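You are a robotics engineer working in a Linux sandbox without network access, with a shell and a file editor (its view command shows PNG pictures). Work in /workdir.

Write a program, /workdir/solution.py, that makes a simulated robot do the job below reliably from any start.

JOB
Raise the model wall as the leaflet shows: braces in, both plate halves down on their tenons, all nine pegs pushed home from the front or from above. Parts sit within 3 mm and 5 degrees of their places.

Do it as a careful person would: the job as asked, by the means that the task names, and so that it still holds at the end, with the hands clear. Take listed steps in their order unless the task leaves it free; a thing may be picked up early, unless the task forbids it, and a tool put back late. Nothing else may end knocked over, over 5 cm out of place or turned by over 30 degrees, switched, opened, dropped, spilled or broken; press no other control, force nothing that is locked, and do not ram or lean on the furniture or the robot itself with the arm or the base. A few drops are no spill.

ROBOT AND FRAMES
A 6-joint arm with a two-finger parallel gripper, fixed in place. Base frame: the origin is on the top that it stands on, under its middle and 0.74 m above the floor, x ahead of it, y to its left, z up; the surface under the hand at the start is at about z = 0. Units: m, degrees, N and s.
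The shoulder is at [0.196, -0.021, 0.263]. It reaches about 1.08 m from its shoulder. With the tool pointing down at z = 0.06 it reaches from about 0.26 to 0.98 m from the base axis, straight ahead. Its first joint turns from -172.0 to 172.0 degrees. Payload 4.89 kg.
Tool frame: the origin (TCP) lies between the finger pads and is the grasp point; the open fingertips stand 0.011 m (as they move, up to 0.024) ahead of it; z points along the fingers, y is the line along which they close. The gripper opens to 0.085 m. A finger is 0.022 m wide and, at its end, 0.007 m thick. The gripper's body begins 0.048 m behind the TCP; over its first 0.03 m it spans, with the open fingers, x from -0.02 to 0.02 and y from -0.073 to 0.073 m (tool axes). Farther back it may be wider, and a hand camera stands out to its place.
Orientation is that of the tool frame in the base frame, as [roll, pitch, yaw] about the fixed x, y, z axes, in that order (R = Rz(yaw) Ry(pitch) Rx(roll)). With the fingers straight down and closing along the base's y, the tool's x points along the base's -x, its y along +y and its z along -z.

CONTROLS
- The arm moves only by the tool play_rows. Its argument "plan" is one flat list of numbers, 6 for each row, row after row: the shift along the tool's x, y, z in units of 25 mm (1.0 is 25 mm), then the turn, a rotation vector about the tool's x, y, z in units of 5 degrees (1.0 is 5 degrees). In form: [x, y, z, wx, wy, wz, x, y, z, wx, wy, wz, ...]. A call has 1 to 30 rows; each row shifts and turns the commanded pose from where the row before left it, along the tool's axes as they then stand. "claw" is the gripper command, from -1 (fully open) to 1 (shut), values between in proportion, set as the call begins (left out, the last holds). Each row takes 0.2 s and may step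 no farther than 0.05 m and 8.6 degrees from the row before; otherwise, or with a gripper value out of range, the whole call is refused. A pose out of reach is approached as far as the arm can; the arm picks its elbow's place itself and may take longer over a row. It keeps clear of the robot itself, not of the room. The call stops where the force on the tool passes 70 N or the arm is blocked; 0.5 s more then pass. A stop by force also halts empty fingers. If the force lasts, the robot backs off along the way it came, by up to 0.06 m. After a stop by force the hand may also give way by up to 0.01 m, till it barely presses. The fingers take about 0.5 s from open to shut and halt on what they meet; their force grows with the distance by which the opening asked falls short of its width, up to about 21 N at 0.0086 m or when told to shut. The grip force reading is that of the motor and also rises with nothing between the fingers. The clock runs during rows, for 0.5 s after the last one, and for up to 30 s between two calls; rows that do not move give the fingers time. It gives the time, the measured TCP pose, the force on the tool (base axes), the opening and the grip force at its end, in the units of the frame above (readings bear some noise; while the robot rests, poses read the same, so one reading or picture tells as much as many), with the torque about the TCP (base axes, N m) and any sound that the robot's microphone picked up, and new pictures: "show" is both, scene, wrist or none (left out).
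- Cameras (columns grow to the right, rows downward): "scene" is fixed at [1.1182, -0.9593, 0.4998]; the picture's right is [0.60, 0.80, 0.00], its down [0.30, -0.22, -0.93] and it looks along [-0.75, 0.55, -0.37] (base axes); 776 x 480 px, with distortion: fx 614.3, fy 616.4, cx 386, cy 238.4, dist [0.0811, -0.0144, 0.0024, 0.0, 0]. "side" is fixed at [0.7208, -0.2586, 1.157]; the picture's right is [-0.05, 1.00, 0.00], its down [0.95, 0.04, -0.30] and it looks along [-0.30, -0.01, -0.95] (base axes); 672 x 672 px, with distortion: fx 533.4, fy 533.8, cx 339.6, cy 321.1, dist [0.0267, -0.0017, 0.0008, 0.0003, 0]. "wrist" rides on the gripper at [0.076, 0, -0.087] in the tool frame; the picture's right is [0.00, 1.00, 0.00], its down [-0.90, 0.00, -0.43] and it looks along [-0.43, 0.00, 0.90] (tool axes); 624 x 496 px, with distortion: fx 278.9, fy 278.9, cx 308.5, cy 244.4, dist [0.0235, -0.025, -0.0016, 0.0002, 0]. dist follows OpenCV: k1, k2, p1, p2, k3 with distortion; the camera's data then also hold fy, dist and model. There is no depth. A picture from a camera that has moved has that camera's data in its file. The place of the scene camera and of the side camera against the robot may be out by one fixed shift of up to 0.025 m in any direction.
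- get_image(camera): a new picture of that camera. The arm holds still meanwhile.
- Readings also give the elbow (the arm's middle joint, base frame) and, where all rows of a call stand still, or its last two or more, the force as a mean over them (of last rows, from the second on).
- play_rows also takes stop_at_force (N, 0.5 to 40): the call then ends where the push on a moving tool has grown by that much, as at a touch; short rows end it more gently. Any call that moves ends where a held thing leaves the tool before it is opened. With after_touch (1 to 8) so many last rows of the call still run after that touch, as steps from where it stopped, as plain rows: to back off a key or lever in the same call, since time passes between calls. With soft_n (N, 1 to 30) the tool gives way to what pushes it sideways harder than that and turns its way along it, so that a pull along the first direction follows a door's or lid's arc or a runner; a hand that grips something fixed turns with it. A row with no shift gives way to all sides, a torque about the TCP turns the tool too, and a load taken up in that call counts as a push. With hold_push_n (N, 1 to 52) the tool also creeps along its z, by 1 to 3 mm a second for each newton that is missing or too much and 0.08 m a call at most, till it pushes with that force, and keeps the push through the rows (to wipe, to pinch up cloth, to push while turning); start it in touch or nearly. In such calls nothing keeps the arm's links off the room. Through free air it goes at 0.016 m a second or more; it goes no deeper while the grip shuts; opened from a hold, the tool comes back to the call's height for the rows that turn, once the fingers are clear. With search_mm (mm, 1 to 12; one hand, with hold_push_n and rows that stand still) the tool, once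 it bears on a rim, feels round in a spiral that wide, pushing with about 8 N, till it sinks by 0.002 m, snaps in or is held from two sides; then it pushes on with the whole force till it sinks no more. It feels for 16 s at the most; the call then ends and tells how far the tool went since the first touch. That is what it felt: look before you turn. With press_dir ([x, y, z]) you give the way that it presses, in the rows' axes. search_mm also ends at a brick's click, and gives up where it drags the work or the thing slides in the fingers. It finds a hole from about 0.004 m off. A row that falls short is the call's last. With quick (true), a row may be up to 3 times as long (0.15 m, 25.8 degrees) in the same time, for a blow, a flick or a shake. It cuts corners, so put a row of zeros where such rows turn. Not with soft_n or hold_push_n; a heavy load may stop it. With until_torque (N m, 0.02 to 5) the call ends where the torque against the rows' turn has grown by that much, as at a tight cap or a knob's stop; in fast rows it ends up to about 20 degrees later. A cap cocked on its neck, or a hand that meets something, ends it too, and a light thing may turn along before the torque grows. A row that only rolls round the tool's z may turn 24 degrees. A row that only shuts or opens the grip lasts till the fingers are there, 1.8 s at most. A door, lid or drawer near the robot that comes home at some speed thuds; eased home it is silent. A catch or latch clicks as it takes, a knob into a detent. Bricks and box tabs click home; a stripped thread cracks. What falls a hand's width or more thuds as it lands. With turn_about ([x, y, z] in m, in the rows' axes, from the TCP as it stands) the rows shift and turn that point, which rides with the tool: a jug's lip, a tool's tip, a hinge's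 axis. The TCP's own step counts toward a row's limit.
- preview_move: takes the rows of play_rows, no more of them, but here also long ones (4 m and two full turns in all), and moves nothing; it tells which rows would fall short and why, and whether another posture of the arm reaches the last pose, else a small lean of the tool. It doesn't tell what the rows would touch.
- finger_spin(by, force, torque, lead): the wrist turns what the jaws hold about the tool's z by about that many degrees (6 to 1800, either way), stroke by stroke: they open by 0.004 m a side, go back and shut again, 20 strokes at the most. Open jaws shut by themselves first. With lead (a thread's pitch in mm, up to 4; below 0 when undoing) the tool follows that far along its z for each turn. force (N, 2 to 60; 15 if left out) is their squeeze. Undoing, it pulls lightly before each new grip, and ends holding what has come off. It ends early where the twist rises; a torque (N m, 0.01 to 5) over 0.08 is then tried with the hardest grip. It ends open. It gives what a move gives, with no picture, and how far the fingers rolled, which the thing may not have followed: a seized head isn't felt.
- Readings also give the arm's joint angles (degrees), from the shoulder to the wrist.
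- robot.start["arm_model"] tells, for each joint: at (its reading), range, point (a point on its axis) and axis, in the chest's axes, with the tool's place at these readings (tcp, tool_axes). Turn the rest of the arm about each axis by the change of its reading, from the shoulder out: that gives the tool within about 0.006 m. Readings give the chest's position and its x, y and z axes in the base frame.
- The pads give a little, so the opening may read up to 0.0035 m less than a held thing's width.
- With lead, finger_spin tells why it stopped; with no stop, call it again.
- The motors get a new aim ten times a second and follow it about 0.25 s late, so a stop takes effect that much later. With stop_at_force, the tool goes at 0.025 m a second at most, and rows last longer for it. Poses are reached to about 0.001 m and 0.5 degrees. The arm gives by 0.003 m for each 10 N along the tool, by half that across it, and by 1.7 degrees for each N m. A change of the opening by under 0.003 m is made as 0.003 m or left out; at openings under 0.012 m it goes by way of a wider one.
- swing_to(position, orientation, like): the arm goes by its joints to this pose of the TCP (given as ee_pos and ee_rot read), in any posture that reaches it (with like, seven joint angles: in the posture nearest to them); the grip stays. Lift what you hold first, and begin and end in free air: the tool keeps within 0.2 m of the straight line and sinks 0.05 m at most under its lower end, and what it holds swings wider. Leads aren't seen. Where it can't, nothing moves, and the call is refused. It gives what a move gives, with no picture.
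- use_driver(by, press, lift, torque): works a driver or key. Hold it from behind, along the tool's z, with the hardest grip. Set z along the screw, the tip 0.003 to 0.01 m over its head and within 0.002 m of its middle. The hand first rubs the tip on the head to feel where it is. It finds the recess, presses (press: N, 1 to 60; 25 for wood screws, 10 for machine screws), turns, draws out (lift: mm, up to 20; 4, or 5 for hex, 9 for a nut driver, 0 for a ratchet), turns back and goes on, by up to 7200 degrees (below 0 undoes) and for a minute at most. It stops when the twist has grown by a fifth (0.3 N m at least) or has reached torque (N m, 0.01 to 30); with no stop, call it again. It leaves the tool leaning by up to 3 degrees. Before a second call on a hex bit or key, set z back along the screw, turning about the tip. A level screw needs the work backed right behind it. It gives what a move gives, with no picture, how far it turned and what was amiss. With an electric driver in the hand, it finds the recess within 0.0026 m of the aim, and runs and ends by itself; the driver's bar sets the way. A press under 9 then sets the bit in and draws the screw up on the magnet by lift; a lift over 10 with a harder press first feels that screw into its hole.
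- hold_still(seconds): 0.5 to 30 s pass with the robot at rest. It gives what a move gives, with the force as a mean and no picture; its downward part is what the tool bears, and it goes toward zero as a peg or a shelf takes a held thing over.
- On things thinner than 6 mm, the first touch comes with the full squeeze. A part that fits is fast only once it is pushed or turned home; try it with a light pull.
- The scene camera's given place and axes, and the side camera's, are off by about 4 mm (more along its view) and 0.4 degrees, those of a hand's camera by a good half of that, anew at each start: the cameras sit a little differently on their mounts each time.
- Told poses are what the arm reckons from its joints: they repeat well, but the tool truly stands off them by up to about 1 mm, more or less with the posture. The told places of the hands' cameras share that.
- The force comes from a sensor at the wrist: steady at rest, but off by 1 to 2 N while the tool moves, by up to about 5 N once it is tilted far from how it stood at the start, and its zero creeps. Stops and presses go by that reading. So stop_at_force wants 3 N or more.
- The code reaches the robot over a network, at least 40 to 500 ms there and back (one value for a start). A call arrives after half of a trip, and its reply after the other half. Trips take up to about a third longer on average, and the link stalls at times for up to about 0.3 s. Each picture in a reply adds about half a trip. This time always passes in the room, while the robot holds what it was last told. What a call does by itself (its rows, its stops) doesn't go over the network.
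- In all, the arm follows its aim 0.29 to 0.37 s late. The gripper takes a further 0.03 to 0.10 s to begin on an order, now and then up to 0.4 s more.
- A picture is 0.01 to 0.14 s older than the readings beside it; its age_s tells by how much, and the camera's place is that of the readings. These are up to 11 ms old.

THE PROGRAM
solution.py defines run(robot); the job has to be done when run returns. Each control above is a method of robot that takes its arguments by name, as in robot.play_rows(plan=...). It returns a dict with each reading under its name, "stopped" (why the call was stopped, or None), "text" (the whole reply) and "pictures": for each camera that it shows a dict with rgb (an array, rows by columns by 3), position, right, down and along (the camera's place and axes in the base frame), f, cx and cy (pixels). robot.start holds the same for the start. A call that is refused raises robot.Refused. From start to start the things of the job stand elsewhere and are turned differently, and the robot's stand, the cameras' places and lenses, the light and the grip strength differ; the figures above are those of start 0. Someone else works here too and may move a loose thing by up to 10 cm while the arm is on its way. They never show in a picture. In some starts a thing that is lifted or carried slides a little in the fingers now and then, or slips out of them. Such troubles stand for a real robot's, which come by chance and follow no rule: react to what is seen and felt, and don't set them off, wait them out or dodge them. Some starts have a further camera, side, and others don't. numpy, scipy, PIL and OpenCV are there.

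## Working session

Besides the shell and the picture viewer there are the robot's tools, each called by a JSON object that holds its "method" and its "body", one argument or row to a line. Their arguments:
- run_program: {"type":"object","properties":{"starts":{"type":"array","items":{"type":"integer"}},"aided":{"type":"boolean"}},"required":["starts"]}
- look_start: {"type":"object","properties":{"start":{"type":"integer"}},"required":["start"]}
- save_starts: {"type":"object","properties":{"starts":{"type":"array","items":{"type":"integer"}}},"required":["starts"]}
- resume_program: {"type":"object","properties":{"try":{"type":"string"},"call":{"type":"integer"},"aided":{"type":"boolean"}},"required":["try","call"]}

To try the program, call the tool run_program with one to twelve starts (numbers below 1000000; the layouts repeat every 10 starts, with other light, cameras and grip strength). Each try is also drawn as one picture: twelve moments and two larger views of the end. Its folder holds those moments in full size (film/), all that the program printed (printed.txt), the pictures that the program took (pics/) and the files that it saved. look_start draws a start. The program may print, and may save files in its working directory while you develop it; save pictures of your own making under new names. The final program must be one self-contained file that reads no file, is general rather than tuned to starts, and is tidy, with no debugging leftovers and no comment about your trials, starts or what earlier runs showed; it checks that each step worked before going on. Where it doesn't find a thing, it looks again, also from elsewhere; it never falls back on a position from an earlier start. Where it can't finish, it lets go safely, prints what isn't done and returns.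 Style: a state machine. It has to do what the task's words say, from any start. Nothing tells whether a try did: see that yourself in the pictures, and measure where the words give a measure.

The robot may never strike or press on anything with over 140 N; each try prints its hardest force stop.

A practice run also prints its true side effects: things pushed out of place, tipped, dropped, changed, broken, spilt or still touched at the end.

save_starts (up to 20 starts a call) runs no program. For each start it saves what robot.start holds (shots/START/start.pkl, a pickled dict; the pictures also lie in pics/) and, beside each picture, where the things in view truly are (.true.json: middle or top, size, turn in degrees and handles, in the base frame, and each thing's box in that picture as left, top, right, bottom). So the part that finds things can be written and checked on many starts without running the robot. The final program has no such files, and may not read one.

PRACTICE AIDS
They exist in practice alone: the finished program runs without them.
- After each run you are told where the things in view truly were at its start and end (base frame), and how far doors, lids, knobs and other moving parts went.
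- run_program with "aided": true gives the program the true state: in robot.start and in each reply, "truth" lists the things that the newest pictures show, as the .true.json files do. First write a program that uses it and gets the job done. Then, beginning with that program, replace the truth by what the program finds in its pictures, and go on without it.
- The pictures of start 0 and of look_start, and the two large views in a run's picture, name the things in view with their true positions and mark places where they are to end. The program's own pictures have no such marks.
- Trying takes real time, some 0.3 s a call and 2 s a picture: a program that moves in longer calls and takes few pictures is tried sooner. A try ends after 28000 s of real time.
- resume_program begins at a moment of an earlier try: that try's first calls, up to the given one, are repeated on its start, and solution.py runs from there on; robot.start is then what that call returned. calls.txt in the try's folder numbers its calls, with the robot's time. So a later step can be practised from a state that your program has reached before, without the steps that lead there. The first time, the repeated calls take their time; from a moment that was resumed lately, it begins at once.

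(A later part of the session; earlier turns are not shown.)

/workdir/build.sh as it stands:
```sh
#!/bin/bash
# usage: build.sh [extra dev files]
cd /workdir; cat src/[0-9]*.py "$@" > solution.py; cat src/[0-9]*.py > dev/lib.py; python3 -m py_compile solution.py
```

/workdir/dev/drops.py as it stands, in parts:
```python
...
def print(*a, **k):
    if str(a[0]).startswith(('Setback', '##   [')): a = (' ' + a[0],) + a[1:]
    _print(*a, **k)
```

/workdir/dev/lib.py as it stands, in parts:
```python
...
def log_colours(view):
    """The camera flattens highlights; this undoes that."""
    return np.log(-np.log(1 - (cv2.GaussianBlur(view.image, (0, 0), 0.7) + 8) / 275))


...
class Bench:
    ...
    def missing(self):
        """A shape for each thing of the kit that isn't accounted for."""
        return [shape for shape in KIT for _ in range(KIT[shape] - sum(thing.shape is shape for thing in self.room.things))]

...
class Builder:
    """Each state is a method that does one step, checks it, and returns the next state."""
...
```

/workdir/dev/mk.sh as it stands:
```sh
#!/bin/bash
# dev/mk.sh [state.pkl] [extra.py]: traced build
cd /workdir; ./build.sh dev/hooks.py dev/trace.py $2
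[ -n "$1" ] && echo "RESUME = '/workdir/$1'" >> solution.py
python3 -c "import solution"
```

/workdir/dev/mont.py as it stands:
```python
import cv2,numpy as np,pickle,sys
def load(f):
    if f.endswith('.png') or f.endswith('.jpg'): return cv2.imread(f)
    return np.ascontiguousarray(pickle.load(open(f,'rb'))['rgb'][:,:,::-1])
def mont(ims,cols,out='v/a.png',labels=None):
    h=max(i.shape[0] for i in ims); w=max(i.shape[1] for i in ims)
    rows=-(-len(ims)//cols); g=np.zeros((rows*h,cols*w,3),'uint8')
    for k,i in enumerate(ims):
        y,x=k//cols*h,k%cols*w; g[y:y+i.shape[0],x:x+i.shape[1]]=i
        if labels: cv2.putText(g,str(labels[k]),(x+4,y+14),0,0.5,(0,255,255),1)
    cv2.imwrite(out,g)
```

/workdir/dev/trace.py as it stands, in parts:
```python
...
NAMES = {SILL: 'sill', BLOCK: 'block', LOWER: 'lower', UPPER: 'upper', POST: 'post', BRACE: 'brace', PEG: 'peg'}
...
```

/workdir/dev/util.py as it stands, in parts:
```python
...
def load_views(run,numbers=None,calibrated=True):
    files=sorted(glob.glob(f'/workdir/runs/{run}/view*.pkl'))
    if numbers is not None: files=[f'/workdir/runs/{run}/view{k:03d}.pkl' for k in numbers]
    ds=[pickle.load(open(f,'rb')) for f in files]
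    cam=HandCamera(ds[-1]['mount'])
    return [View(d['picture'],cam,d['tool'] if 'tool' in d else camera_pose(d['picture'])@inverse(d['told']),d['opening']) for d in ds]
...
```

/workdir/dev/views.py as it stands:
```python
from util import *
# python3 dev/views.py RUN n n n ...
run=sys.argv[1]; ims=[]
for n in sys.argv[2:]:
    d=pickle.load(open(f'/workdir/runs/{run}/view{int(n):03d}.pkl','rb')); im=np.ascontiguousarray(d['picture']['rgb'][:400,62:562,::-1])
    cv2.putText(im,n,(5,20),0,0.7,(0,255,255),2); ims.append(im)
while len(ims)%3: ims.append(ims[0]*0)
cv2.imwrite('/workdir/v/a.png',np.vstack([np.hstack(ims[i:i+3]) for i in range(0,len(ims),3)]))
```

```bash
cd /workdir/dev; export OMP_NUM_THREADS=1 OPENBLAS_NUM_THREADS=1; python3 views.py 036_start107 6 7 8 9 14 15 16 174 270; cat util.py | head -60
```

```text
import sys,time,pickle,json,glob,os; sys.path.insert(0,'/workdir/dev')
from lib import *
from mont import mont
np.set_printoptions(precision=3,suppress=True,linewidth=200)
def from_truth(t):
    c=np.array(t['centre'],float); y=t['yaw']; n=t['name']
    if n=='model post': return Thing(POST,pose(c)@turn(EZ,y)@turn(EY,90)@shift(0,0,-.0695))
    if n=='knee brace': return Thing(BRACE,pose(c)@turn(EZ,y)@shift(0,.005,0))
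    if n.startswith('lower'): return Thing(LOWER,pose((c[0],c[1],0))@turn(EZ,y)@shift(.0985,0,0))
    if n.startswith('upper'): return Thing(UPPER,pose((c[0],c[1],0))@turn(EZ,y)@shift(-.1085,0,0))
    return Thing(PEG,pose((c[0],c[1],.05))@turn(EZ,y))
def overlay(view,things,scale=2,crop=None,farthest=2):
    im=np.ascontiguousarray(view.image[:,:,::-1].astype(np.uint8))
    x0,y0,x1,y1=crop or (0,0,im.shape[1],im.shape[0])
    im=cv2.resize(im[y0:y1,x0:x1],None,fx=scale,fy=scale,interpolation=cv2.INTER_CUBIC)
    for t in things:
        e=Edges(t,view,things,farthest)
        if e.count:
            for p in view.project(apply(t.at(view.tool),e.point)):
                q=((p-(x0,y0)+0.5)*scale-0.5)
                cv2.circle(im,(int(round(q[0]*8)),int(round(q[1]*8))),5,(255,0,255) if t.held else (0,255,0),-1,cv2.LINE_AA,3)
    return im
def load_views(run,numbers=None,calibrated=True):
    files=sorted(glob.glob(f'/workdir/runs/{run}/view*.pkl'))
    if numbers is not None: files=[f'/workdir/runs/{run}/view{k:03d}.pkl' for k in numbers]
    ds=[pickle.load(open(f,'rb')) for f in files]
    cam=HandCamera(ds[-1]['mount'])
    return [View(d['picture'],cam,d['tool'] if 'tool' in d else camera_pose(d['picture'])@inverse(d['told']),d['opening']) for d in ds]
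def six(T): return np.concatenate([T[:3,3]/MM,rotvec(T)/DEG])
def rpy(T): return np.concatenate([T[:3,3]/MM,Rotation.from_matrix(T[:3,:3]).as_euler('xyz',degrees=True)])
SH=[SILL, BLOCK, LOWER, UPPER, POST, BRACE, PEG]
def why(room,tool,opening,ignore=(),load=None):
    K=room.kinematics; q=K.solve(tool)
    if q is None: return 'no ik'
    others=[t for t in room.things+room.fixtures if not t.held and t not in ignore]; m=np.vstack(room.links(q)[1:])
    names={SILL:'sill',BLOCK:'block',LOWER:'lower',UPPER:'upper',POST:'post',BRACE:'brace',PEG:'peg',STAND:'stand',LEAFLET:'leaflet'}
    r=[(room.gap(m[:,:3],[o],m[:,3]),'arm-'+names[o.shape]) for o in others]+[(room.hand_gap(tool,opening,[o]),'hand-'+names[o.shape]) for o in others]
    if load: r+=[(room.load_gap(tool,load,[o]),'load-'+names[o.shape]) for o in others]
    r+=[(room.own_room(room.links(q),apply(tool,gripper_shape(opening)[0][::6])),'self')]
    r.sort(); return np.round(q/DEG).astype(int).tolist(),round(room.clearance(tool,opening,load,ignore)*1e3,1),[(round(a*1e3,1),b) for a,b in r[:2]]
import lib as _lib
def load_state(path):
    import warnings
    G=vars(_lib); reg=[SILL, BLOCK, LOWER, UPPER, POST, BRACE, PEG, STAND, LEAFLET] + [g for s in (POST, BRACE, PEG, LOWER, UPPER) for g in GRIPS[s] + TURNING_GRIPS.get(s, [])]
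    class U(pickle.Unpickler):
        def persistent_load(s,k): return None if k=='robot' else G[k[4:]] if isinstance(k,str) else reg[k]
    return U(open(path,'rb')).load()
def residuals(thing,view,things,farthest=.35,least=4):
    e=Edges(thing,view,things,farthest)
    if not e.count: return
    pts,grad,miss,clear=e.match(3)
    T=thing.at(view.tool); g=grad@T[:3,:3]
    key=[tuple(np.round(np.concatenate([p-t*(p@t),t])*[1e3,1e3,1e3,1,1,1],1)) for p,t in zip(e.point,[thing.shape.tangent[np.flatnonzero((thing.shape.point==p).all(1))[0]] for p in e.point])]
    for k in sorted(set(key)):
        m=np.array([x==k for x in key])&(clear>.2)
        if m.sum()>=least:
            gm=g[m].mean(0); d=np.median(miss[m])
            print('  at',np.round(e.point[m].mean(0)*1e3,1),'t',np.array(k[3:]),'n',m.sum(),'rim' if e.rim[m][0] else 'crease' if e.crease[m][0] else 'sil','px %.2f sd %.2f'%(d,miss[m].std()),'mm',np.round(gm/(gm@gm)*d*1e3,2))
```

View /workdir/v/a.png

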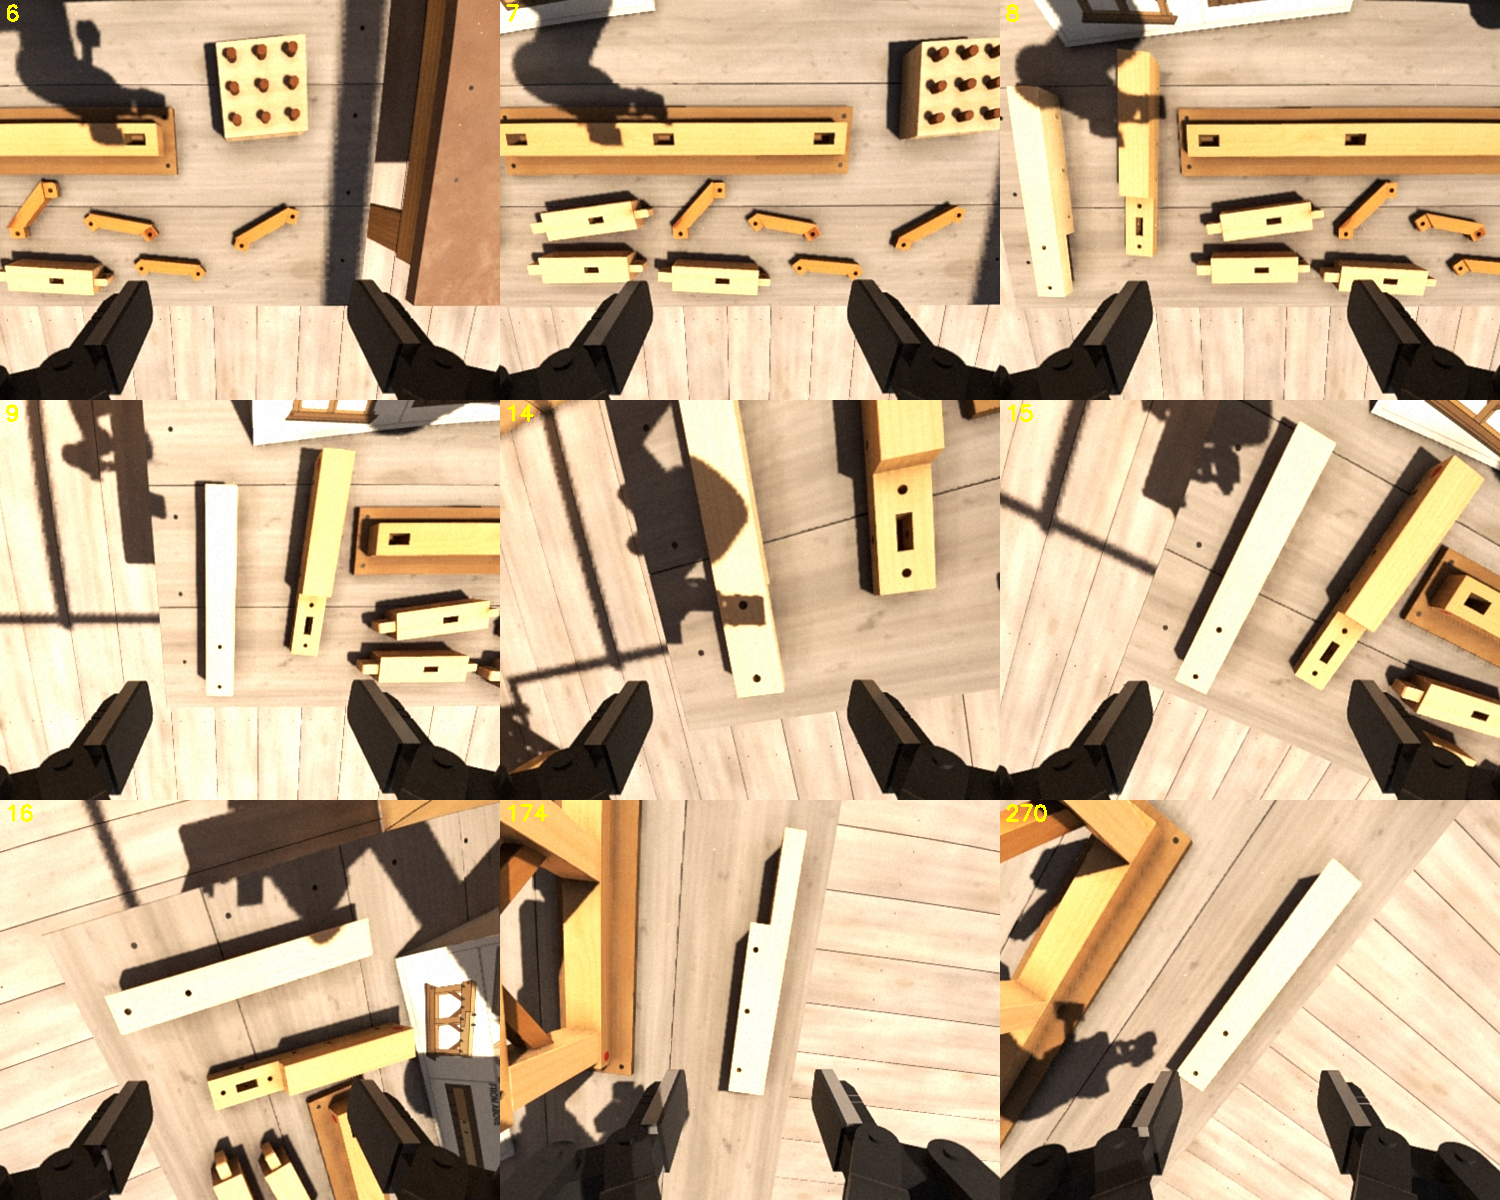

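```bash
cd /workdir/dev; export OMP_NUM_THREADS=1 OPENBLAS_NUM_THREADS=1; cat ../src/40_vision.py | sed -n 1,120p; cat > t60.py <<'EOF'
from util import *
run='036_start107'
for n,pts in ((9,[(282,180),(282,120),(390,130),(235,200),(330,250),(100,200),(300,350),(400,20)]),(174,[(320,200),(345,80),(230,150),(450,150),(175,130)]),(270,[(340,160),(250,100),(450,250)]),(14,[(270,20),(262,100),(350,250)])):
    v=load_views(run,[n])[0]; lc=log_colours(v)
    for x,y in pts:
        c=lc[y-2:y+3,x-2:x+3].reshape(-1,3).mean(0)
        print(n,(x,y),v.image[y-2:y+3,x-2:x+3].reshape(-1,3).mean(0).round(),'yellow %.2f light %.2f'%(c[:2].mean()-c[2],c.mean()))
EOF
python3 t60.py; ls ../shots | head -30; for r in ../runs/*; do n=$(ls $r/view*.pkl 2>/dev/null | wc -l); [ $n -gt 10 ] && echo -n "$(basename $r):$n "; done
```

```text
# ---------------------------------------------------------------- pictures and edge fitting

def camera_pose(picture):
    rotation = np.column_stack([picture["right"], picture["down"], picture["along"]])
    return pose(picture["position"], Rotation.from_matrix(rotation).as_matrix())


def lookup(image, pixels, interpolation=cv2.INTER_LINEAR):
    pixels = np.asarray(pixels, np.float32)
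    grid = pixels if pixels.ndim == 3 else pixels[:, None]
    values = cv2.remap(image, grid[..., 0], grid[..., 1], interpolation, borderMode=cv2.BORDER_REPLICATE)
    return values if pixels.ndim == 3 else values[:, 0]


class HandCamera:
    """Where the camera sits on the tool: at first as it is told, then as calibrated."""

    def __init__(self, mount):
        self.mount = mount


class View:
    """One picture of the hand's camera."""

    def __init__(self, picture, camera, tool, opening):
        self.image = picture["rgb"].astype(np.float32)
        self.lens = {key: picture[key] for key in ("f", "fy", "cx", "cy", "dist")}
        self.camera, self.tool, self.opening = camera, tool, opening
        self.open_area = np.pad(np.ones(np.array(self.image.shape[:2]) - 8, np.uint8), 4)
        self.open_area = self.without([apply(self.tool, np.reshape(s, (-1, 3)) * MM) for s in hand_solids(opening)])

    @property
    def eye(self):
        return self.tool @ self.camera.mount

    def pixels(self, local):
        """Where points, given in the camera's frame, appear."""
        depth = np.maximum(local[..., 2], 1e-3)
        x, y = np.clip(local[..., 0] / depth, -1.45, 1.45), np.clip(local[..., 1] / depth, -1.2, 1.2)
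        k1, k2, p1, p2, k3 = self.lens["dist"]
        r = np.minimum(x * x + y * y, 2.4)
        gain = 1 + r * (k1 + r * (k2 + r * k3))
        return np.stack([self.lens["f"] * (x * gain + 2 * p1 * x * y + p2 * (r + 2 * x * x)) + self.lens["cx"],
                         self.lens["fy"] * (y * gain + 2 * p2 * x * y + p1 * (r + 2 * y * y)) + self.lens["cy"]], -1)

    def project(self, points):
        return self.pixels(apply(inverse(self.eye), points))

    def without(self, solids):
        """The open part of the picture, less what these convex solids (their corners) cover."""
        area = self.open_area.copy()
        for corners in solids:
            local = apply(inverse(self.eye), np.linspace(corners[:, None], corners[None], 5).reshape(-1, 3))
            local = local[local[:, 2] > 10 * MM]
            if len(local):
                cv2.fillConvexPoly(area, cv2.convexHull(np.round(self.pixels(local)).astype(np.int32)), 0)
        return cv2.erode(area, np.ones((5, 5), np.uint8))

    def sees(self, points, things):
        """Which of the points (base frame) lie in the picture and are hidden by none of the things."""
        seen = lookup(self.open_area, self.project(points), cv2.INTER_NEAREST) > 0
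        seen &= apply(inverse(self.eye), points)[:, 2] > 30 * MM
        for thing in things:
            index = np.flatnonzero(seen)
            if len(index):
                back = inverse(thing.at(self.tool))
                seen[index] = ~thing.shape.hides(apply(back, points[index]), apply(back, self.eye[:3, 3]))
        return seen

    def worth(self, thing):
        """How well the view shows a thing: whole and near is best."""
        points = apply(thing.at(self.tool), thing.shape.outline)
        return self.sees(points, ()).mean() ** 2 / np.linalg.norm(points.mean(0) - self.eye[:3, 3])

    def profiles(self, pixels, normals, reach):
        """The colour steps met along each normal, every half pixel: offsets, sizes and signed brightness."""
        offsets = np.arange(-reach - 1, reach + 1.1, 0.5)
        across = pixels[:, None] + offsets[None, :, None] * normals[:, None]
        tangents = normals[:, None, ::-1] * (-1, 1)
        colour = sum(lookup(self.image, across + s * tangents, cv2.INTER_CUBIC) for s in (-1.3, 0, 1.3)) / 3
        step = colour[:, 2:] - colour[:, :-2]
        gain = np.sqrt(130 / (colour.mean((1, 2)) + 25))[:, None]
        return offsets[1:-1], np.linalg.norm(step, axis=2) * gain, step.mean(2)


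class Edges:
    """The edge samples of a thing that a view should show."""

    def __init__(self, thing, view, things, farthest):
        shape, T = thing.shape, thing.at(view.tool)
        sight = apply(inverse(T), view.eye[:3, 3]) - shape.point
        distance = np.linalg.norm(sight, axis=1)
        sight = unit(sight)
        facing1, facing2 = (shape.n1 * sight).sum(1), (shape.n2 * sight).sum(1)
        crease = facing1 * facing2 > 0
        points = apply(T, shape.point)
        usable = (distance < farthest) & (points[:, 2] > 2 * MM) & ~(shape.smooth & crease)
        usable &= np.abs((shape.tangent * sight).sum(1)) < 0.97
        index = np.flatnonzero(usable)
        if len(index):
            index = index[view.sees(points[index], [thing] + [t for t in things if t is not thing])]
        self.thing, self.view, self.count = thing, view, len(index)
        if not self.count:
            return
        self.point, self.rim, self.crease = shape.point[index], shape.rim[index], crease[index]
        pixels = view.project(points[index])

        def heading(directions):
            return view.project(points[index] + 0.5 * MM * directions[index] @ T[:3, :3].T) - pixels

        along = unit(heading(shape.tangent))
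        self.normal = along[:, ::-1] * (-1, 1)
        n1, n2 = shape.n1, shape.n2
        cosine = (n1 * n2).sum(1, keepdims=True)
        on_face1, on_face2 = unit(cosine * n1 - n2), unit(cosine * n2 - n1)
        side1 = (heading(np.where(shape.rim[:, None], n1, on_face1)) * self.normal).sum(1)
        side2 = (heading(on_face2) * self.normal).sum(1)
        self.side = np.sign(side1)
        self.outer1 = np.abs(side1) < np.abs(side2)
9 (282, 180) [254. 254. 253.] yellow 0.01 light 1.11
9 (282, 120) [254. 254. 254.] yellow 0.01 light 1.11
9 (390, 130) [255. 254. 178.] yellow 1.01 light 0.79
9 (235, 200) [255. 231. 191.] yellow 0.67 light 0.70
9 (330, 250) [252. 216. 176.] yellow 0.69 light 0.56
9 (100, 200) [254. 254. 214.] yellow 0.61 light 0.91
9 (300, 350) [254. 254. 227.] yellow 0.47 light 0.97
9 (400, 20) [152. 113.  77.] yellow 0.65 light -0.52
174 (320, 200) [254. 254. 244.] yellow 0.20 light 1.04
174 (345, 80) [254. 254. 234.] yellow 0.36 light 1.00
174 (230, 150) [248. 216. 183.] yellow 0.59 light 0.56
174 (450, 150) [254. 238. 201.] yellow 0.60 light 0.76
174 (175, 130) [184. 120.  67.] yellow 1.00 light -0.48
270 (340, 160) [254. 254. 240.] yellow 0.27 light 1.03
270 (250, 100) [242. 210. 177.] yellow 0.56 light 0.48
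270 (450, 250) [254. 235. 203.] yellow 0.57 light 0.76
14 (270, 20) [254. 254. 227.] yellow 0.46 light 0.97
14 (262, 100) [107.  78.  55.] yellow 0.55 light -1.00
14 (350, 250) [206. 175. 138.] yellow 0.53 light 0.07
0
1
10
11
12
13
14
15
16
17
18
19
2
3
4
5
6
7
8
9
008_start5:11 010_start1:14 011_start1:20 014_start1:13 017_start1:16 018_start1:27 019_start1:28 019_start4:28 020_start1:12 021_start1:27 023_start21:47 023_start24:55 025_start24:63 028_start30:194 028_start34:59 029_start0:13 030_start41:155 030_start42:60 030_start43:151 030_start45:164 030_start48:159 034_start75:108 036_start101:232 036_start104:219 036_start105:226 036_start107:505 
```

{"method": "save_starts", "body": {
  "starts": [107,201,202,203,204,205,206,207,208,209,210,211,212,213,214,215,216,217,218,219]
}}

```text
shots/107: start.pkl, pics/000_scene.true.json, pics/000_wrist.true.json, pics/000_side.true.json
shots/201: start.pkl, pics/000_scene.true.json, pics/000_wrist.true.json, pics/000_side.true.json
shots/202: start.pkl, pics/000_scene.true.json, pics/000_wrist.true.json, pics/000_side.true.json
shots/203: start.pkl, pics/000_scene.true.json, pics/000_wrist.true.json, pics/000_side.true.json
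shots/204: start.pkl, pics/000_scene.true.json, pics/000_wrist.true.json, pics/000_side.true.json
shots/205: start.pkl, pics/000_scene.true.json, pics/000_wrist.true.json, pics/000_side.true.json
shots/206: start.pkl, pics/000_scene.true.json, pics/000_wrist.true.json, pics/000_side.true.json
shots/207: start.pkl, pics/000_scene.true.json, pics/000_wrist.true.json, pics/000_side.true.json
shots/208: start.pkl, pics/000_scene.true.json, pics/000_wrist.true.json, pics/000_side.true.json
shots/209: start.pkl, pics/000_scene.true.json, pics/000_wrist.true.json, pics/000_side.true.json
shots/210: start.pkl, pics/000_scene.true.json, pics/000_wrist.true.json, pics/000_side.true.json
shots/211: start.pkl, pics/000_scene.true.json, pics/000_wrist.true.json, pics/000_side.true.json
shots/212: start.pkl, pics/000_scene.true.json, pics/000_wrist.true.json, pics/000_side.true.json
shots/213: start.pkl, pics/000_scene.true.json, pics/000_wrist.true.json, pics/000_side.true.json
shots/214: start.pkl, pics/000_scene.true.json, pics/000_wrist.true.json, pics/000_side.true.json
shots/215: start.pkl, pics/000_scene.true.json, pics/000_wrist.true.json, pics/000_side.true.json
shots/216: start.pkl, pics/000_scene.true.json, pics/000_wrist.true.json, pics/000_side.true.json
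shots/217: start.pkl, pics/000_scene.true.json, pics/000_wrist.true.json, pics/000_side.true.json
shots/218: start.pkl, pics/000_scene.true.json, pics/000_wrist.true.json, pics/000_side.true.json
shots/219: start.pkl, pics/000_scene.true.json, pics/000_wrist.true.json, pics/000_side.true.json
```

{"method": "save_starts", "body": {
  "starts": [220,221,222,223,224,225,226,227,228,229,230,231,232,233,234,235,236,237,238,239]
}}

```text
shots/220: start.pkl, pics/000_scene.true.json, pics/000_wrist.true.json, pics/000_side.true.json
shots/221: start.pkl, pics/000_scene.true.json, pics/000_wrist.true.json, pics/000_side.true.json
shots/222: start.pkl, pics/000_scene.true.json, pics/000_wrist.true.json, pics/000_side.true.json
shots/223: start.pkl, pics/000_scene.true.json, pics/000_wrist.true.json, pics/000_side.true.json
shots/224: start.pkl, pics/000_scene.true.json, pics/000_wrist.true.json, pics/000_side.true.json
shots/225: start.pkl, pics/000_scene.true.json, pics/000_wrist.true.json, pics/000_side.true.json
shots/226: start.pkl, pics/000_scene.true.json, pics/000_wrist.true.json, pics/000_side.true.json
shots/227: start.pkl, pics/000_scene.true.json, pics/000_wrist.true.json, pics/000_side.true.json
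shots/228: start.pkl, pics/000_scene.true.json, pics/000_wrist.true.json, pics/000_side.true.json
shots/229: start.pkl, pics/000_scene.true.json, pics/000_wrist.true.json, pics/000_side.true.json
shots/230: start.pkl, pics/000_scene.true.json, pics/000_wrist.true.json, pics/000_side.true.json
shots/231: start.pkl, pics/000_scene.true.json, pics/000_wrist.true.json, pics/000_side.true.json
shots/232: start.pkl, pics/000_scene.true.json, pics/000_wrist.true.json, pics/000_side.true.json
shots/233: start.pkl, pics/000_scene.true.json, pics/000_wrist.true.json, pics/000_side.true.json
shots/234: start.pkl, pics/000_scene.true.json, pics/000_wrist.true.json, pics/000_side.true.json
shots/235: start.pkl, pics/000_scene.true.json, pics/000_wrist.true.json, pics/000_side.true.json
shots/236: start.pkl, pics/000_scene.true.json, pics/000_wrist.true.json, pics/000_side.true.json
shots/237: start.pkl, pics/000_scene.true.json, pics/000_wrist.true.json, pics/000_side.true.json
shots/238: start.pkl, pics/000_scene.true.json, pics/000_wrist.true.json, pics/000_side.true.json
shots/239: start.pkl, pics/000_scene.true.json, pics/000_wrist.true.json, pics/000_side.true.json
```

{"method": "save_starts", "body": {
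  "starts": [240,241,242,243,244,245,246,247,248,249,250,251,252,253,254,255,256,257,258,259]
}}

```text
shots/240: start.pkl, pics/000_scene.true.json, pics/000_wrist.true.json, pics/000_side.true.json
shots/241: start.pkl, pics/000_scene.true.json, pics/000_wrist.true.json, pics/000_side.true.json
shots/242: start.pkl, pics/000_scene.true.json, pics/000_wrist.true.json, pics/000_side.true.json
shots/243: start.pkl, pics/000_scene.true.json, pics/000_wrist.true.json, pics/000_side.true.json
shots/244: start.pkl, pics/000_scene.true.json, pics/000_wrist.true.json, pics/000_side.true.json
shots/245: start.pkl, pics/000_scene.true.json, pics/000_wrist.true.json, pics/000_side.true.json
shots/246: start.pkl, pics/000_scene.true.json, pics/000_wrist.true.json, pics/000_side.true.json
shots/247: start.pkl, pics/000_scene.true.json, pics/000_wrist.true.json, pics/000_side.true.json
shots/248: start.pkl, pics/000_scene.true.json, pics/000_wrist.true.json, pics/000_side.true.json
shots/249: start.pkl, pics/000_scene.true.json, pics/000_wrist.true.json, pics/000_side.true.json
shots/250: start.pkl, pics/000_scene.true.json, pics/000_wrist.true.json, pics/000_side.true.json
shots/251: start.pkl, pics/000_scene.true.json, pics/000_wrist.true.json, pics/000_side.true.json
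shots/252: start.pkl, pics/000_scene.true.json, pics/000_wrist.true.json, pics/000_side.true.json
shots/253: start.pkl, pics/000_scene.true.json, pics/000_wrist.true.json, pics/000_side.true.json
shots/254: start.pkl, pics/000_scene.true.json, pics/000_wrist.true.json, pics/000_side.true.json
shots/255: start.pkl, pics/000_scene.true.json, pics/000_wrist.true.json, pics/000_side.true.json
shots/256: start.pkl, pics/000_scene.true.json, pics/000_wrist.true.json, pics/000_side.true.json
shots/257: start.pkl, pics/000_scene.true.json, pics/000_wrist.true.json, pics/000_side.true.json
shots/258: start.pkl, pics/000_scene.true.json, pics/000_wrist.true.json, pics/000_side.true.json
shots/259: start.pkl, pics/000_scene.true.json, pics/000_wrist.true.json, pics/000_side.true.json
```

```bash
cd /workdir/dev; cat > t61.py <<'EOF'
import pickle,glob,numpy as np,cv2
rows=[]
for d in sorted(glob.glob('/workdir/shots/*'),key=lambda s:int(s.split('/')[-1])):
    s=pickle.load(open(d+'/start.pkl','rb')); n=int(d.split('/')[-1])
    im=s['pictures']['wrist']['rgb']
    rows.append((n,im,(im[:330,:,1]>=250).mean(),np.percentile(im[:330].reshape(-1,3),70,axis=0)))
rows.sort(key=lambda r:-r[3].sum())
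print(' '.join('%d:%.2f'%(r[0],r[2]) for r in rows))
ims=[]
for n,im,sat,c in rows:
    t=cv2.resize(np.ascontiguousarray(im[:400,:,::-1]),(156,100),interpolation=cv2.INTER_AREA); cv2.putText(t,str(n),(3,95),0,0.5,(0,255,255),2); ims.append(t)
while len(ims)%10: ims.append(ims[0]*0)
cv2.imwrite('/workdir/v/a.png',np.vstack([np.hstack(ims[i:i+10]) for i in range(0,len(ims),10)]))
EOF
python3 t61.py
```

```text
107:0.06 15:0.00 211:0.10 19:0.03 219:0.00 251:0.09 206:0.00 10:0.01 208:0.00 248:0.00 204:0.00 249:0.00 207:0.00 222:0.00 234:0.00 223:0.00 245:0.00 16:0.00 224:0.00 8:0.00 5:0.00 228:0.00 242:0.00 210:0.00 6:0.00 256:0.00 215:0.00 231:0.00 233:0.00 244:0.00 247:0.00 7:0.00 0:0.00 205:0.00 209:0.00 232:0.00 258:0.00 253:0.00 259:0.00 9:0.00 243:0.00 255:0.00 214:0.00 227:0.00 238:0.00 4:0.00 217:0.00 11:0.00 213:0.00 212:0.00 246:0.00 254:0.00 250:0.00 221:0.00 3:0.00 2:0.00 236:0.00 252:0.00 1:0.00 226:0.00 18:0.00 203:0.00 216:0.00 218:0.00 241:0.00 225:0.00 14:0.00 202:0.00 230:0.00 220:0.00 17:0.00 240:0.00 13:0.00 235:0.00 257:0.00 229:0.00 12:0.00 239:0.00 201:0.00 237:0.00
```

View /workdir/v/a.png

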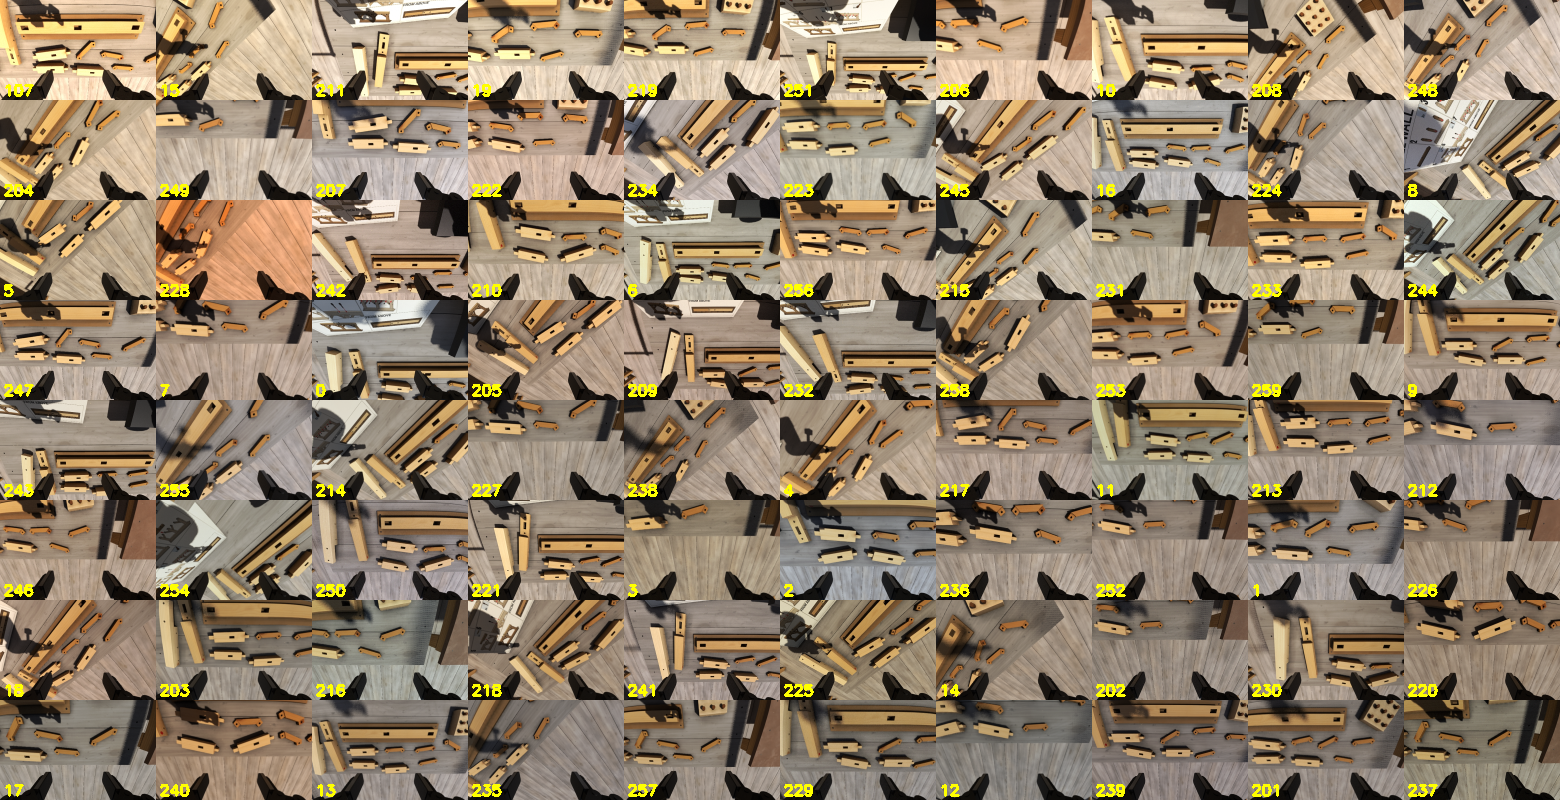

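```bash
cd /workdir; cat > dev/surveyonly.py <<'EOF'

# ---- dev: the survey alone
_sstep = Builder.step
def _only(self, state):
    _sstep(self, state)
    print('## missing', [NAMES[s] for s in self.bench.missing()])
    return None
Builder.step = _only
EOF
dev/mk.sh "" dev/surveyonly.py
```

```text
(no output)
```

{"method": "run_program", "body": {
  "starts": [228,15,211,19,237,240,12],
  "aided": true
}}

```text
start 228: the program ran to its end; ended at 49 s after 23 calls; force stops 0; side effects: none; picture: runs/040_start228/film.png
truly, at the start (base frame, m): model post middle [0.66, 0.082, 0.02], turned 123.0 degrees; model post middle [0.598, 0.007, 0.02], turned 129.0 degrees; model post middle [0.505, 0.237, 0.02], turned 150.0 degrees; knee brace middle [0.436, 0.148, 0.009], turned 129.0 degrees; knee brace middle [0.318, 0.259, 0.009], turned 131.0 degrees; knee brace middle [0.352, 0.377, 0.009], turned 151.0 degrees; knee brace middle [0.188, 0.444, 0.009], turned 132.0 degrees; lower plate half middle [0.712, -0.098, 0.024], turned -132.0 degrees; upper plate half middle [0.777, -0.229, 0.024], turned -150.0 degrees; headed peg middle [0.166, 0.34, 0.037], turned 127.0 degrees; headed peg middle [0.134, 0.317, 0.037], turned 127.0 degrees; headed peg middle [0.102, 0.293, 0.037], turned 127.0 degrees; headed peg middle [0.142, 0.372, 0.037], turned 127.0 degrees; headed peg middle [0.11, 0.349, 0.037], turned 127.0 degrees; headed peg middle [0.078, 0.325, 0.037], turned 127.0 degrees; headed peg middle [0.118, 0.405, 0.037], turned 127.0 degrees
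truly, at the end (base frame, m): model post middle [0.66, 0.082, 0.02], turned 123.0 degrees; model post middle [0.598, 0.007, 0.02], turned 129.0 degrees; model post middle [0.505, 0.237, 0.02], turned 150.0 degrees; knee brace middle [0.436, 0.148, 0.009], turned 129.0 degrees; knee brace middle [0.318, 0.259, 0.009], turned 131.0 degrees; knee brace middle [0.352, 0.377, 0.009], turned 151.0 degrees; knee brace middle [0.188, 0.444, 0.009], turned 132.0 degrees; lower plate half middle [0.712, -0.098, 0.024], turned -132.0 degrees; upper plate half middle [0.777, -0.229, 0.024], turned -150.0 degrees; headed peg middle [0.166, 0.34, 0.037], turned 127.0 degrees; headed peg middle [0.134, 0.317, 0.037], turned 127.0 degrees; headed peg middle [0.102, 0.293, 0.037], turned 127.0 degrees; headed peg middle [0.142, 0.372, 0.037], turned 127.0 degrees; headed peg middle [0.11, 0.349, 0.037], turned 127.0 degrees; headed peg middle [0.078, 0.325, 0.037], turned 127.0 degrees; headed peg middle [0.118, 0.405, 0.037], turned 127.0 degrees
## missing []
## 23 calls, 77 s real, 14 s cpu, 49 s robot

start 15: the program ran to its end; ended at 48 s after 23 calls; force stops 0; side effects: none; picture: runs/040_start15/film.png
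truly, at the start (base frame, m): model post middle [0.609, 0.162, 0.02], turned 134.0 degrees; model post middle [0.546, 0.054, 0.02], turned 121.0 degrees; model post middle [0.456, 0.326, 0.02], turned 132.0 degrees; knee brace middle [0.437, 0.221, 0.009], turned -54.0 degrees; knee brace middle [0.323, 0.322, 0.009], turned 127.0 degrees; knee brace middle [0.313, 0.477, 0.009], turned 145.0 degrees; knee brace middle [0.143, 0.457, 0.009], turned 150.0 degrees; lower plate half middle [0.606, -0.138, 0.024], turned -134.0 degrees; upper plate half middle [0.699, -0.221, 0.024], turned 52.0 degrees; headed peg middle [0.083, 0.339, 0.037], turned 146.0 degrees; headed peg middle [0.06, 0.306, 0.037], turned 146.0 degrees; headed peg middle [0.038, 0.272, 0.037], turned 146.0 degrees; headed peg middle [0.05, 0.361, 0.037], turned 146.0 degrees; headed peg middle [0.027, 0.328, 0.037], turned 146.0 degrees; headed peg middle [0.005, 0.295, 0.037], turned 146.0 degrees; headed peg middle [0.016, 0.384, 0.037], turned 146.0 degrees
truly, at the end (base frame, m): model post middle [0.609, 0.162, 0.02], turned 134.0 degrees; model post middle [0.546, 0.054, 0.02], turned 121.0 degrees; model post middle [0.456, 0.326, 0.02], turned 132.0 degrees; knee brace middle [0.437, 0.221, 0.009], turned -54.0 degrees; knee brace middle [0.323, 0.322, 0.009], turned 127.0 degrees; knee brace middle [0.313, 0.477, 0.009], turned 145.0 degrees; knee brace middle [0.143, 0.457, 0.009], turned 150.0 degrees; lower plate half middle [0.606, -0.138, 0.024], turned -134.0 degrees; upper plate half middle [0.699, -0.221, 0.024], turned 52.0 degrees; headed peg middle [0.083, 0.339, 0.037], turned 146.0 degrees; headed peg middle [0.06, 0.306, 0.037], turned 146.0 degrees; headed peg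 middle [0.038, 0.272, 0.037], turned 146.0 degrees; headed peg middle [0.05, 0.361, 0.037], turned 146.0 degrees; headed peg middle [0.027, 0.328, 0.037], turned 146.0 degrees; headed peg middle [0.005, 0.295, 0.037], turned 146.0 degrees; headed peg middle [0.016, 0.384, 0.037], turned 146.0 degrees
## missing []
## 23 calls, 78 s real, 15 s cpu, 48 s robot

start 211: the program ran to its end; ended at 42 s after 21 calls; force stops 0; side effects: none; picture: runs/040_start211/film.png
truly, at the start (base frame, m): model post middle [0.527, -0.424, 0.02], turned 91.0 degrees; model post middle [0.439, -0.399, 0.02], turned 83.0 degrees; model post middle [0.544, -0.187, 0.02], turned 86.0 degrees; knee brace middle [0.422, -0.207, 0.009], turned 101.0 degrees; knee brace middle [0.433, -0.062, 0.009], turned 116.0 degrees; knee brace middle [0.539, 0.041, 0.009], turned 80.0 degrees; knee brace middle [0.428, 0.138, 0.009], turned 97.0 degrees; lower plate half middle [0.323, -0.602, 0.024], turned 171.0 degrees; upper plate half middle [0.394, -0.71, 0.024], turned 178.0 degrees; headed peg middle [0.31, 0.12, 0.037], turned 65.0 degrees; headed peg middle [0.274, 0.137, 0.037], turned 65.0 degrees; headed peg middle [0.237, 0.154, 0.037], turned 65.0 degrees; headed peg middle [0.327, 0.156, 0.037], turned 65.0 degrees; headed peg middle [0.29, 0.173, 0.037], turned 65.0 degrees; headed peg middle [0.254, 0.19, 0.037], turned 65.0 degrees; headed peg middle [0.344, 0.192, 0.037], turned 65.0 degrees
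truly, at the end (base frame, m): model post middle [0.527, -0.424, 0.02], turned 91.0 degrees; model post middle [0.439, -0.399, 0.02], turned 83.0 degrees; model post middle [0.544, -0.187, 0.02], turned 86.0 degrees; knee brace middle [0.422, -0.207, 0.009], turned 101.0 degrees; knee brace middle [0.433, -0.062, 0.009], turned 116.0 degrees; knee brace middle [0.539, 0.041, 0.009], turned 80.0 degrees; knee brace middle [0.428, 0.138, 0.009], turned 97.0 degrees; lower plate half middle [0.323, -0.602, 0.024], turned 171.0 degrees; upper plate half middle [0.394, -0.71, 0.024], turned 178.0 degrees; headed peg middle [0.31, 0.12, 0.037], turned 65.0 degrees; headed peg middle [0.274, 0.137, 0.037], turned 65.0 degrees; headed peg middle [0.237, 0.154, 0.037], turned 65.0 degrees; headed peg middle [0.327, 0.156, 0.037], turned 65.0 degrees; headed peg middle [0.29, 0.173, 0.037], turned 65.0 degrees; headed peg middle [0.254, 0.19, 0.037], turned 65.0 degrees; headed peg middle [0.344, 0.192, 0.037], turned 65.0 degrees
## missing ['upper']
## 21 calls, 62 s real, 12 s cpu, 42 s robot

start 19: the program ran to its end; ended at 41 s after 21 calls; force stops 0; side effects: none; picture: runs/040_start19/film.png
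truly, at the start (base frame, m): model post middle [0.531, -0.414, 0.02], turned 79.0 degrees; model post middle [0.442, -0.469, 0.02], turned 90.0 degrees; model post middle [0.528, -0.18, 0.02], turned 90.0 degrees; knee brace middle [0.442, -0.227, 0.009], turned 119.0 degrees; knee brace middle [0.408, -0.034, 0.009], turned 94.0 degrees; knee brace middle [0.549, 0.002, 0.009], turned 106.0 degrees; knee brace middle [0.441, 0.164, 0.009], turned 89.0 degrees; lower plate half middle [0.344, -0.615, 0.024], turned 179.0 degrees; upper plate half middle [0.332, -0.736, 0.024], turned -23.0 degrees; headed peg middle [0.33, 0.104, 0.037], turned 85.0 degrees; headed peg middle [0.29, 0.107, 0.037], turned 85.0 degrees; headed peg middle [0.25, 0.11, 0.037], turned 85.0 degrees; headed peg middle [0.333, 0.144, 0.037], turned 85.0 degrees; headed peg middle [0.294, 0.147, 0.037], turned 85.0 degrees; headed peg middle [0.254, 0.15, 0.037], turned 85.0 degrees; headed peg middle [0.337, 0.184, 0.037], turned 85.0 degrees
truly, at the end (base frame, m): model post middle [0.531, -0.414, 0.02], turned 79.0 degrees; model post middle [0.442, -0.469, 0.02], turned 90.0 degrees; model post middle [0.528, -0.18, 0.02], turned 90.0 degrees; knee brace middle [0.442, -0.227, 0.009], turned 119.0 degrees; knee brace middle [0.408, -0.034, 0.009], turned 94.0 degrees; knee brace middle [0.549, 0.002, 0.009], turned 106.0 degrees; knee brace middle [0.441, 0.164, 0.009], turned 89.0 degrees; lower plate half middle [0.344, -0.615, 0.024], turned 179.0 degrees; upper plate half middle [0.332, -0.736, 0.024], turned -23.0 degrees; headed peg middle [0.33, 0.104, 0.037], turned 85.0 degrees; headed peg middle [0.29, 0.107, 0.037], turned 85.0 degrees; headed peg middle [0.25,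 0.11, 0.037], turned 85.0 degrees; headed peg middle [0.333, 0.144, 0.037], turned 85.0 degrees; headed peg middle [0.294, 0.147, 0.037], turned 85.0 degrees; headed peg middle [0.254, 0.15, 0.037], turned 85.0 degrees; headed peg middle [0.337, 0.184, 0.037], turned 85.0 degrees
## missing []
## 21 calls, 64 s real, 13 s cpu, 41 s robot

start 237: the program ran to its end; ended at 45 s after 21 calls; force stops 0; side effects: none; picture: runs/040_start237/film.png
truly, at the start (base frame, m): model post middle [0.523, -0.41, 0.02], turned 91.0 degrees; model post middle [0.442, -0.391, 0.02], turned 98.0 degrees; model post middle [0.542, -0.195, 0.02], turned 86.0 degrees; knee brace middle [0.43, -0.219, 0.009], turned 137.0 degrees; knee brace middle [0.457, -0.075, 0.009], turned 79.0 degrees; knee brace middle [0.533, 0.003, 0.009], turned 84.0 degrees; knee brace middle [0.462, 0.172, 0.009], turned 120.0 degrees; lower plate half middle [0.353, -0.587, 0.024], turned -6.0 degrees; upper plate half middle [0.406, -0.74, 0.024], turned 178.0 degrees; headed peg middle [0.297, 0.126, 0.037], turned 95.0 degrees; headed peg middle [0.257, 0.122, 0.037], turned 95.0 degrees; headed peg middle [0.217, 0.119, 0.037], turned 95.0 degrees; headed peg middle [0.293, 0.166, 0.037], turned 95.0 degrees; headed peg middle [0.253, 0.162, 0.037], turned 95.0 degrees; headed peg middle [0.214, 0.159, 0.037], turned 95.0 degrees; headed peg middle [0.29, 0.205, 0.037], turned 95.0 degrees
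truly, at the end (base frame, m): model post middle [0.523, -0.41, 0.02], turned 91.0 degrees; model post middle [0.442, -0.391, 0.02], turned 98.0 degrees; model post middle [0.542, -0.195, 0.02], turned 86.0 degrees; knee brace middle [0.43, -0.219, 0.009], turned 137.0 degrees; knee brace middle [0.457, -0.075, 0.009], turned 79.0 degrees; knee brace middle [0.533, 0.003, 0.009], turned 84.0 degrees; knee brace middle [0.462, 0.172, 0.009], turned 120.0 degrees; lower plate half middle [0.353, -0.587, 0.024], turned -6.0 degrees; upper plate half middle [0.406, -0.74, 0.024], turned 178.0 degrees; headed peg middle [0.297, 0.126, 0.037], turned 95.0 degrees; headed peg middle [0.257, 0.122, 0.037], turned 95.0 degrees; headed peg middle [0.217, 0.119, 0.037], turned 95.0 degrees; headed peg middle [0.293, 0.166, 0.037], turned 95.0 degrees; headed peg middle [0.253, 0.162, 0.037], turned 95.0 degrees; headed peg middle [0.214, 0.159, 0.037], turned 95.0 degrees; headed peg middle [0.29, 0.205, 0.037], turned 95.0 degrees
## missing []
## 21 calls, 69 s real, 13 s cpu, 44 s robot

start 240: the program ran to its end; ended at 41 s after 21 calls; force stops 0; side effects: none; picture: runs/040_start240/film.png
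truly, at the start (base frame, m): model post middle [0.494, -0.444, 0.02], turned 77.0 degrees; model post middle [0.378, -0.414, 0.02], turned 82.0 degrees; model post middle [0.486, -0.189, 0.02], turned 109.0 degrees; knee brace middle [0.399, -0.215, 0.009], turned 92.0 degrees; knee brace middle [0.379, -0.029, 0.009], turned 77.0 degrees; knee brace middle [0.466, -0.003, 0.009], turned 70.0 degrees; knee brace middle [0.457, 0.142, 0.009], turned 98.0 degrees; lower plate half middle [0.303, -0.624, 0.024], turned -176.0 degrees; upper plate half middle [0.31, -0.766, 0.024], turned 165.0 degrees; headed peg middle [0.282, 0.13, 0.037], turned 94.0 degrees; headed peg middle [0.242, 0.127, 0.037], turned 94.0 degrees; headed peg middle [0.202, 0.125, 0.037], turned 94.0 degrees; headed peg middle [0.28, 0.17, 0.037], turned 94.0 degrees; headed peg middle [0.24, 0.167, 0.037], turned 94.0 degrees; headed peg middle [0.2, 0.165, 0.037], turned 94.0 degrees; headed peg middle [0.277, 0.21, 0.037], turned 94.0 degrees
truly, at the end (base frame, m): model post middle [0.494, -0.444, 0.02], turned 77.0 degrees; model post middle [0.378, -0.414, 0.02], turned 82.0 degrees; model post middle [0.486, -0.189, 0.02], turned 109.0 degrees; knee brace middle [0.399, -0.215, 0.009], turned 92.0 degrees; knee brace middle [0.379, -0.029, 0.009], turned 77.0 degrees; knee brace middle [0.466, -0.003, 0.009], turned 70.0 degrees; knee brace middle [0.457, 0.142, 0.009], turned 98.0 degrees; lower plate half middle [0.303, -0.624, 0.024], turned -176.0 degrees; upper plate half middle [0.31, -0.766, 0.024], turned 165.0 degrees; headed peg middle [0.282, 0.13, 0.037], turned 94.0 degrees; headed peg middle [0.242, 0.127, 0.037], turned 94.0 degrees; headed peg middle [0.202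, 0.125, 0.037], turned 94.0 degrees; headed peg middle [0.28, 0.17, 0.037], turned 94.0 degrees; headed peg middle [0.24, 0.167, 0.037], turned 94.0 degrees; headed peg middle [0.2, 0.165, 0.037], turned 94.0 degrees; headed peg middle [0.277, 0.21, 0.037], turned 94.0 degrees
## missing []
## 21 calls, 63 s real, 13 s cpu, 41 s robot

start 12: the program ran to its end; ended at 48 s after 21 calls; force stops 0; side effects: none; picture: runs/040_start12/film.png
truly, at the start (base frame, m): model post middle [0.539, -0.421, 0.02], turned 100.0 degrees; model post middle [0.441, -0.407, 0.02], turned 86.0 degrees; model post middle [0.544, -0.183, 0.02], turned 80.0 degrees; knee brace middle [0.451, -0.196, 0.009], turned 82.0 degrees; knee brace middle [0.405, -0.041, 0.009], turned 91.0 degrees; knee brace middle [0.532, 0.025, 0.009], turned 93.0 degrees; knee brace middle [0.416, 0.18, 0.009], turned 85.0 degrees; lower plate half middle [0.327, -0.591, 0.024], turned 11.0 degrees; upper plate half middle [0.296, -0.744, 0.024], turned -156.0 degrees; headed peg middle [0.354, 0.107, 0.037], turned 88.0 degrees; headed peg middle [0.314, 0.108, 0.037], turned 88.0 degrees; headed peg middle [0.274, 0.11, 0.037], turned 88.0 degrees; headed peg middle [0.355, 0.147, 0.037], turned 88.0 degrees; headed peg middle [0.315, 0.148, 0.037], turned 88.0 degrees; headed peg middle [0.275, 0.15, 0.037], turned 88.0 degrees; headed peg middle [0.356, 0.187, 0.037], turned 88.0 degrees
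truly, at the end (base frame, m): model post middle [0.539, -0.421, 0.02], turned 100.0 degrees; model post middle [0.441, -0.407, 0.02], turned 86.0 degrees; model post middle [0.544, -0.183, 0.02], turned 80.0 degrees; knee brace middle [0.451, -0.196, 0.009], turned 82.0 degrees; knee brace middle [0.405, -0.041, 0.009], turned 91.0 degrees; knee brace middle [0.532, 0.025, 0.009], turned 93.0 degrees; knee brace middle [0.416, 0.18, 0.009], turned 85.0 degrees; lower plate half middle [0.327, -0.591, 0.024], turned 11.0 degrees; upper plate half middle [0.296, -0.744, 0.024], turned -156.0 degrees; headed peg middle [0.354, 0.107, 0.037], turned 88.0 degrees; headed peg middle [0.314, 0.108, 0.037], turned 88.0 degrees; headed peg middle [0.274, 0.11, 0.037], turned 88.0 degrees; headed peg middle [0.355, 0.147, 0.037], turned 88.0 degrees; headed peg middle [0.315, 0.148, 0.037], turned 88.0 degrees; headed peg middle [0.275, 0.15, 0.037], turned 88.0 degrees; headed peg middle [0.356, 0.187, 0.037], turned 88.0 degrees
## missing []
## 21 calls, 68 s real, 13 s cpu, 48 s robot
```

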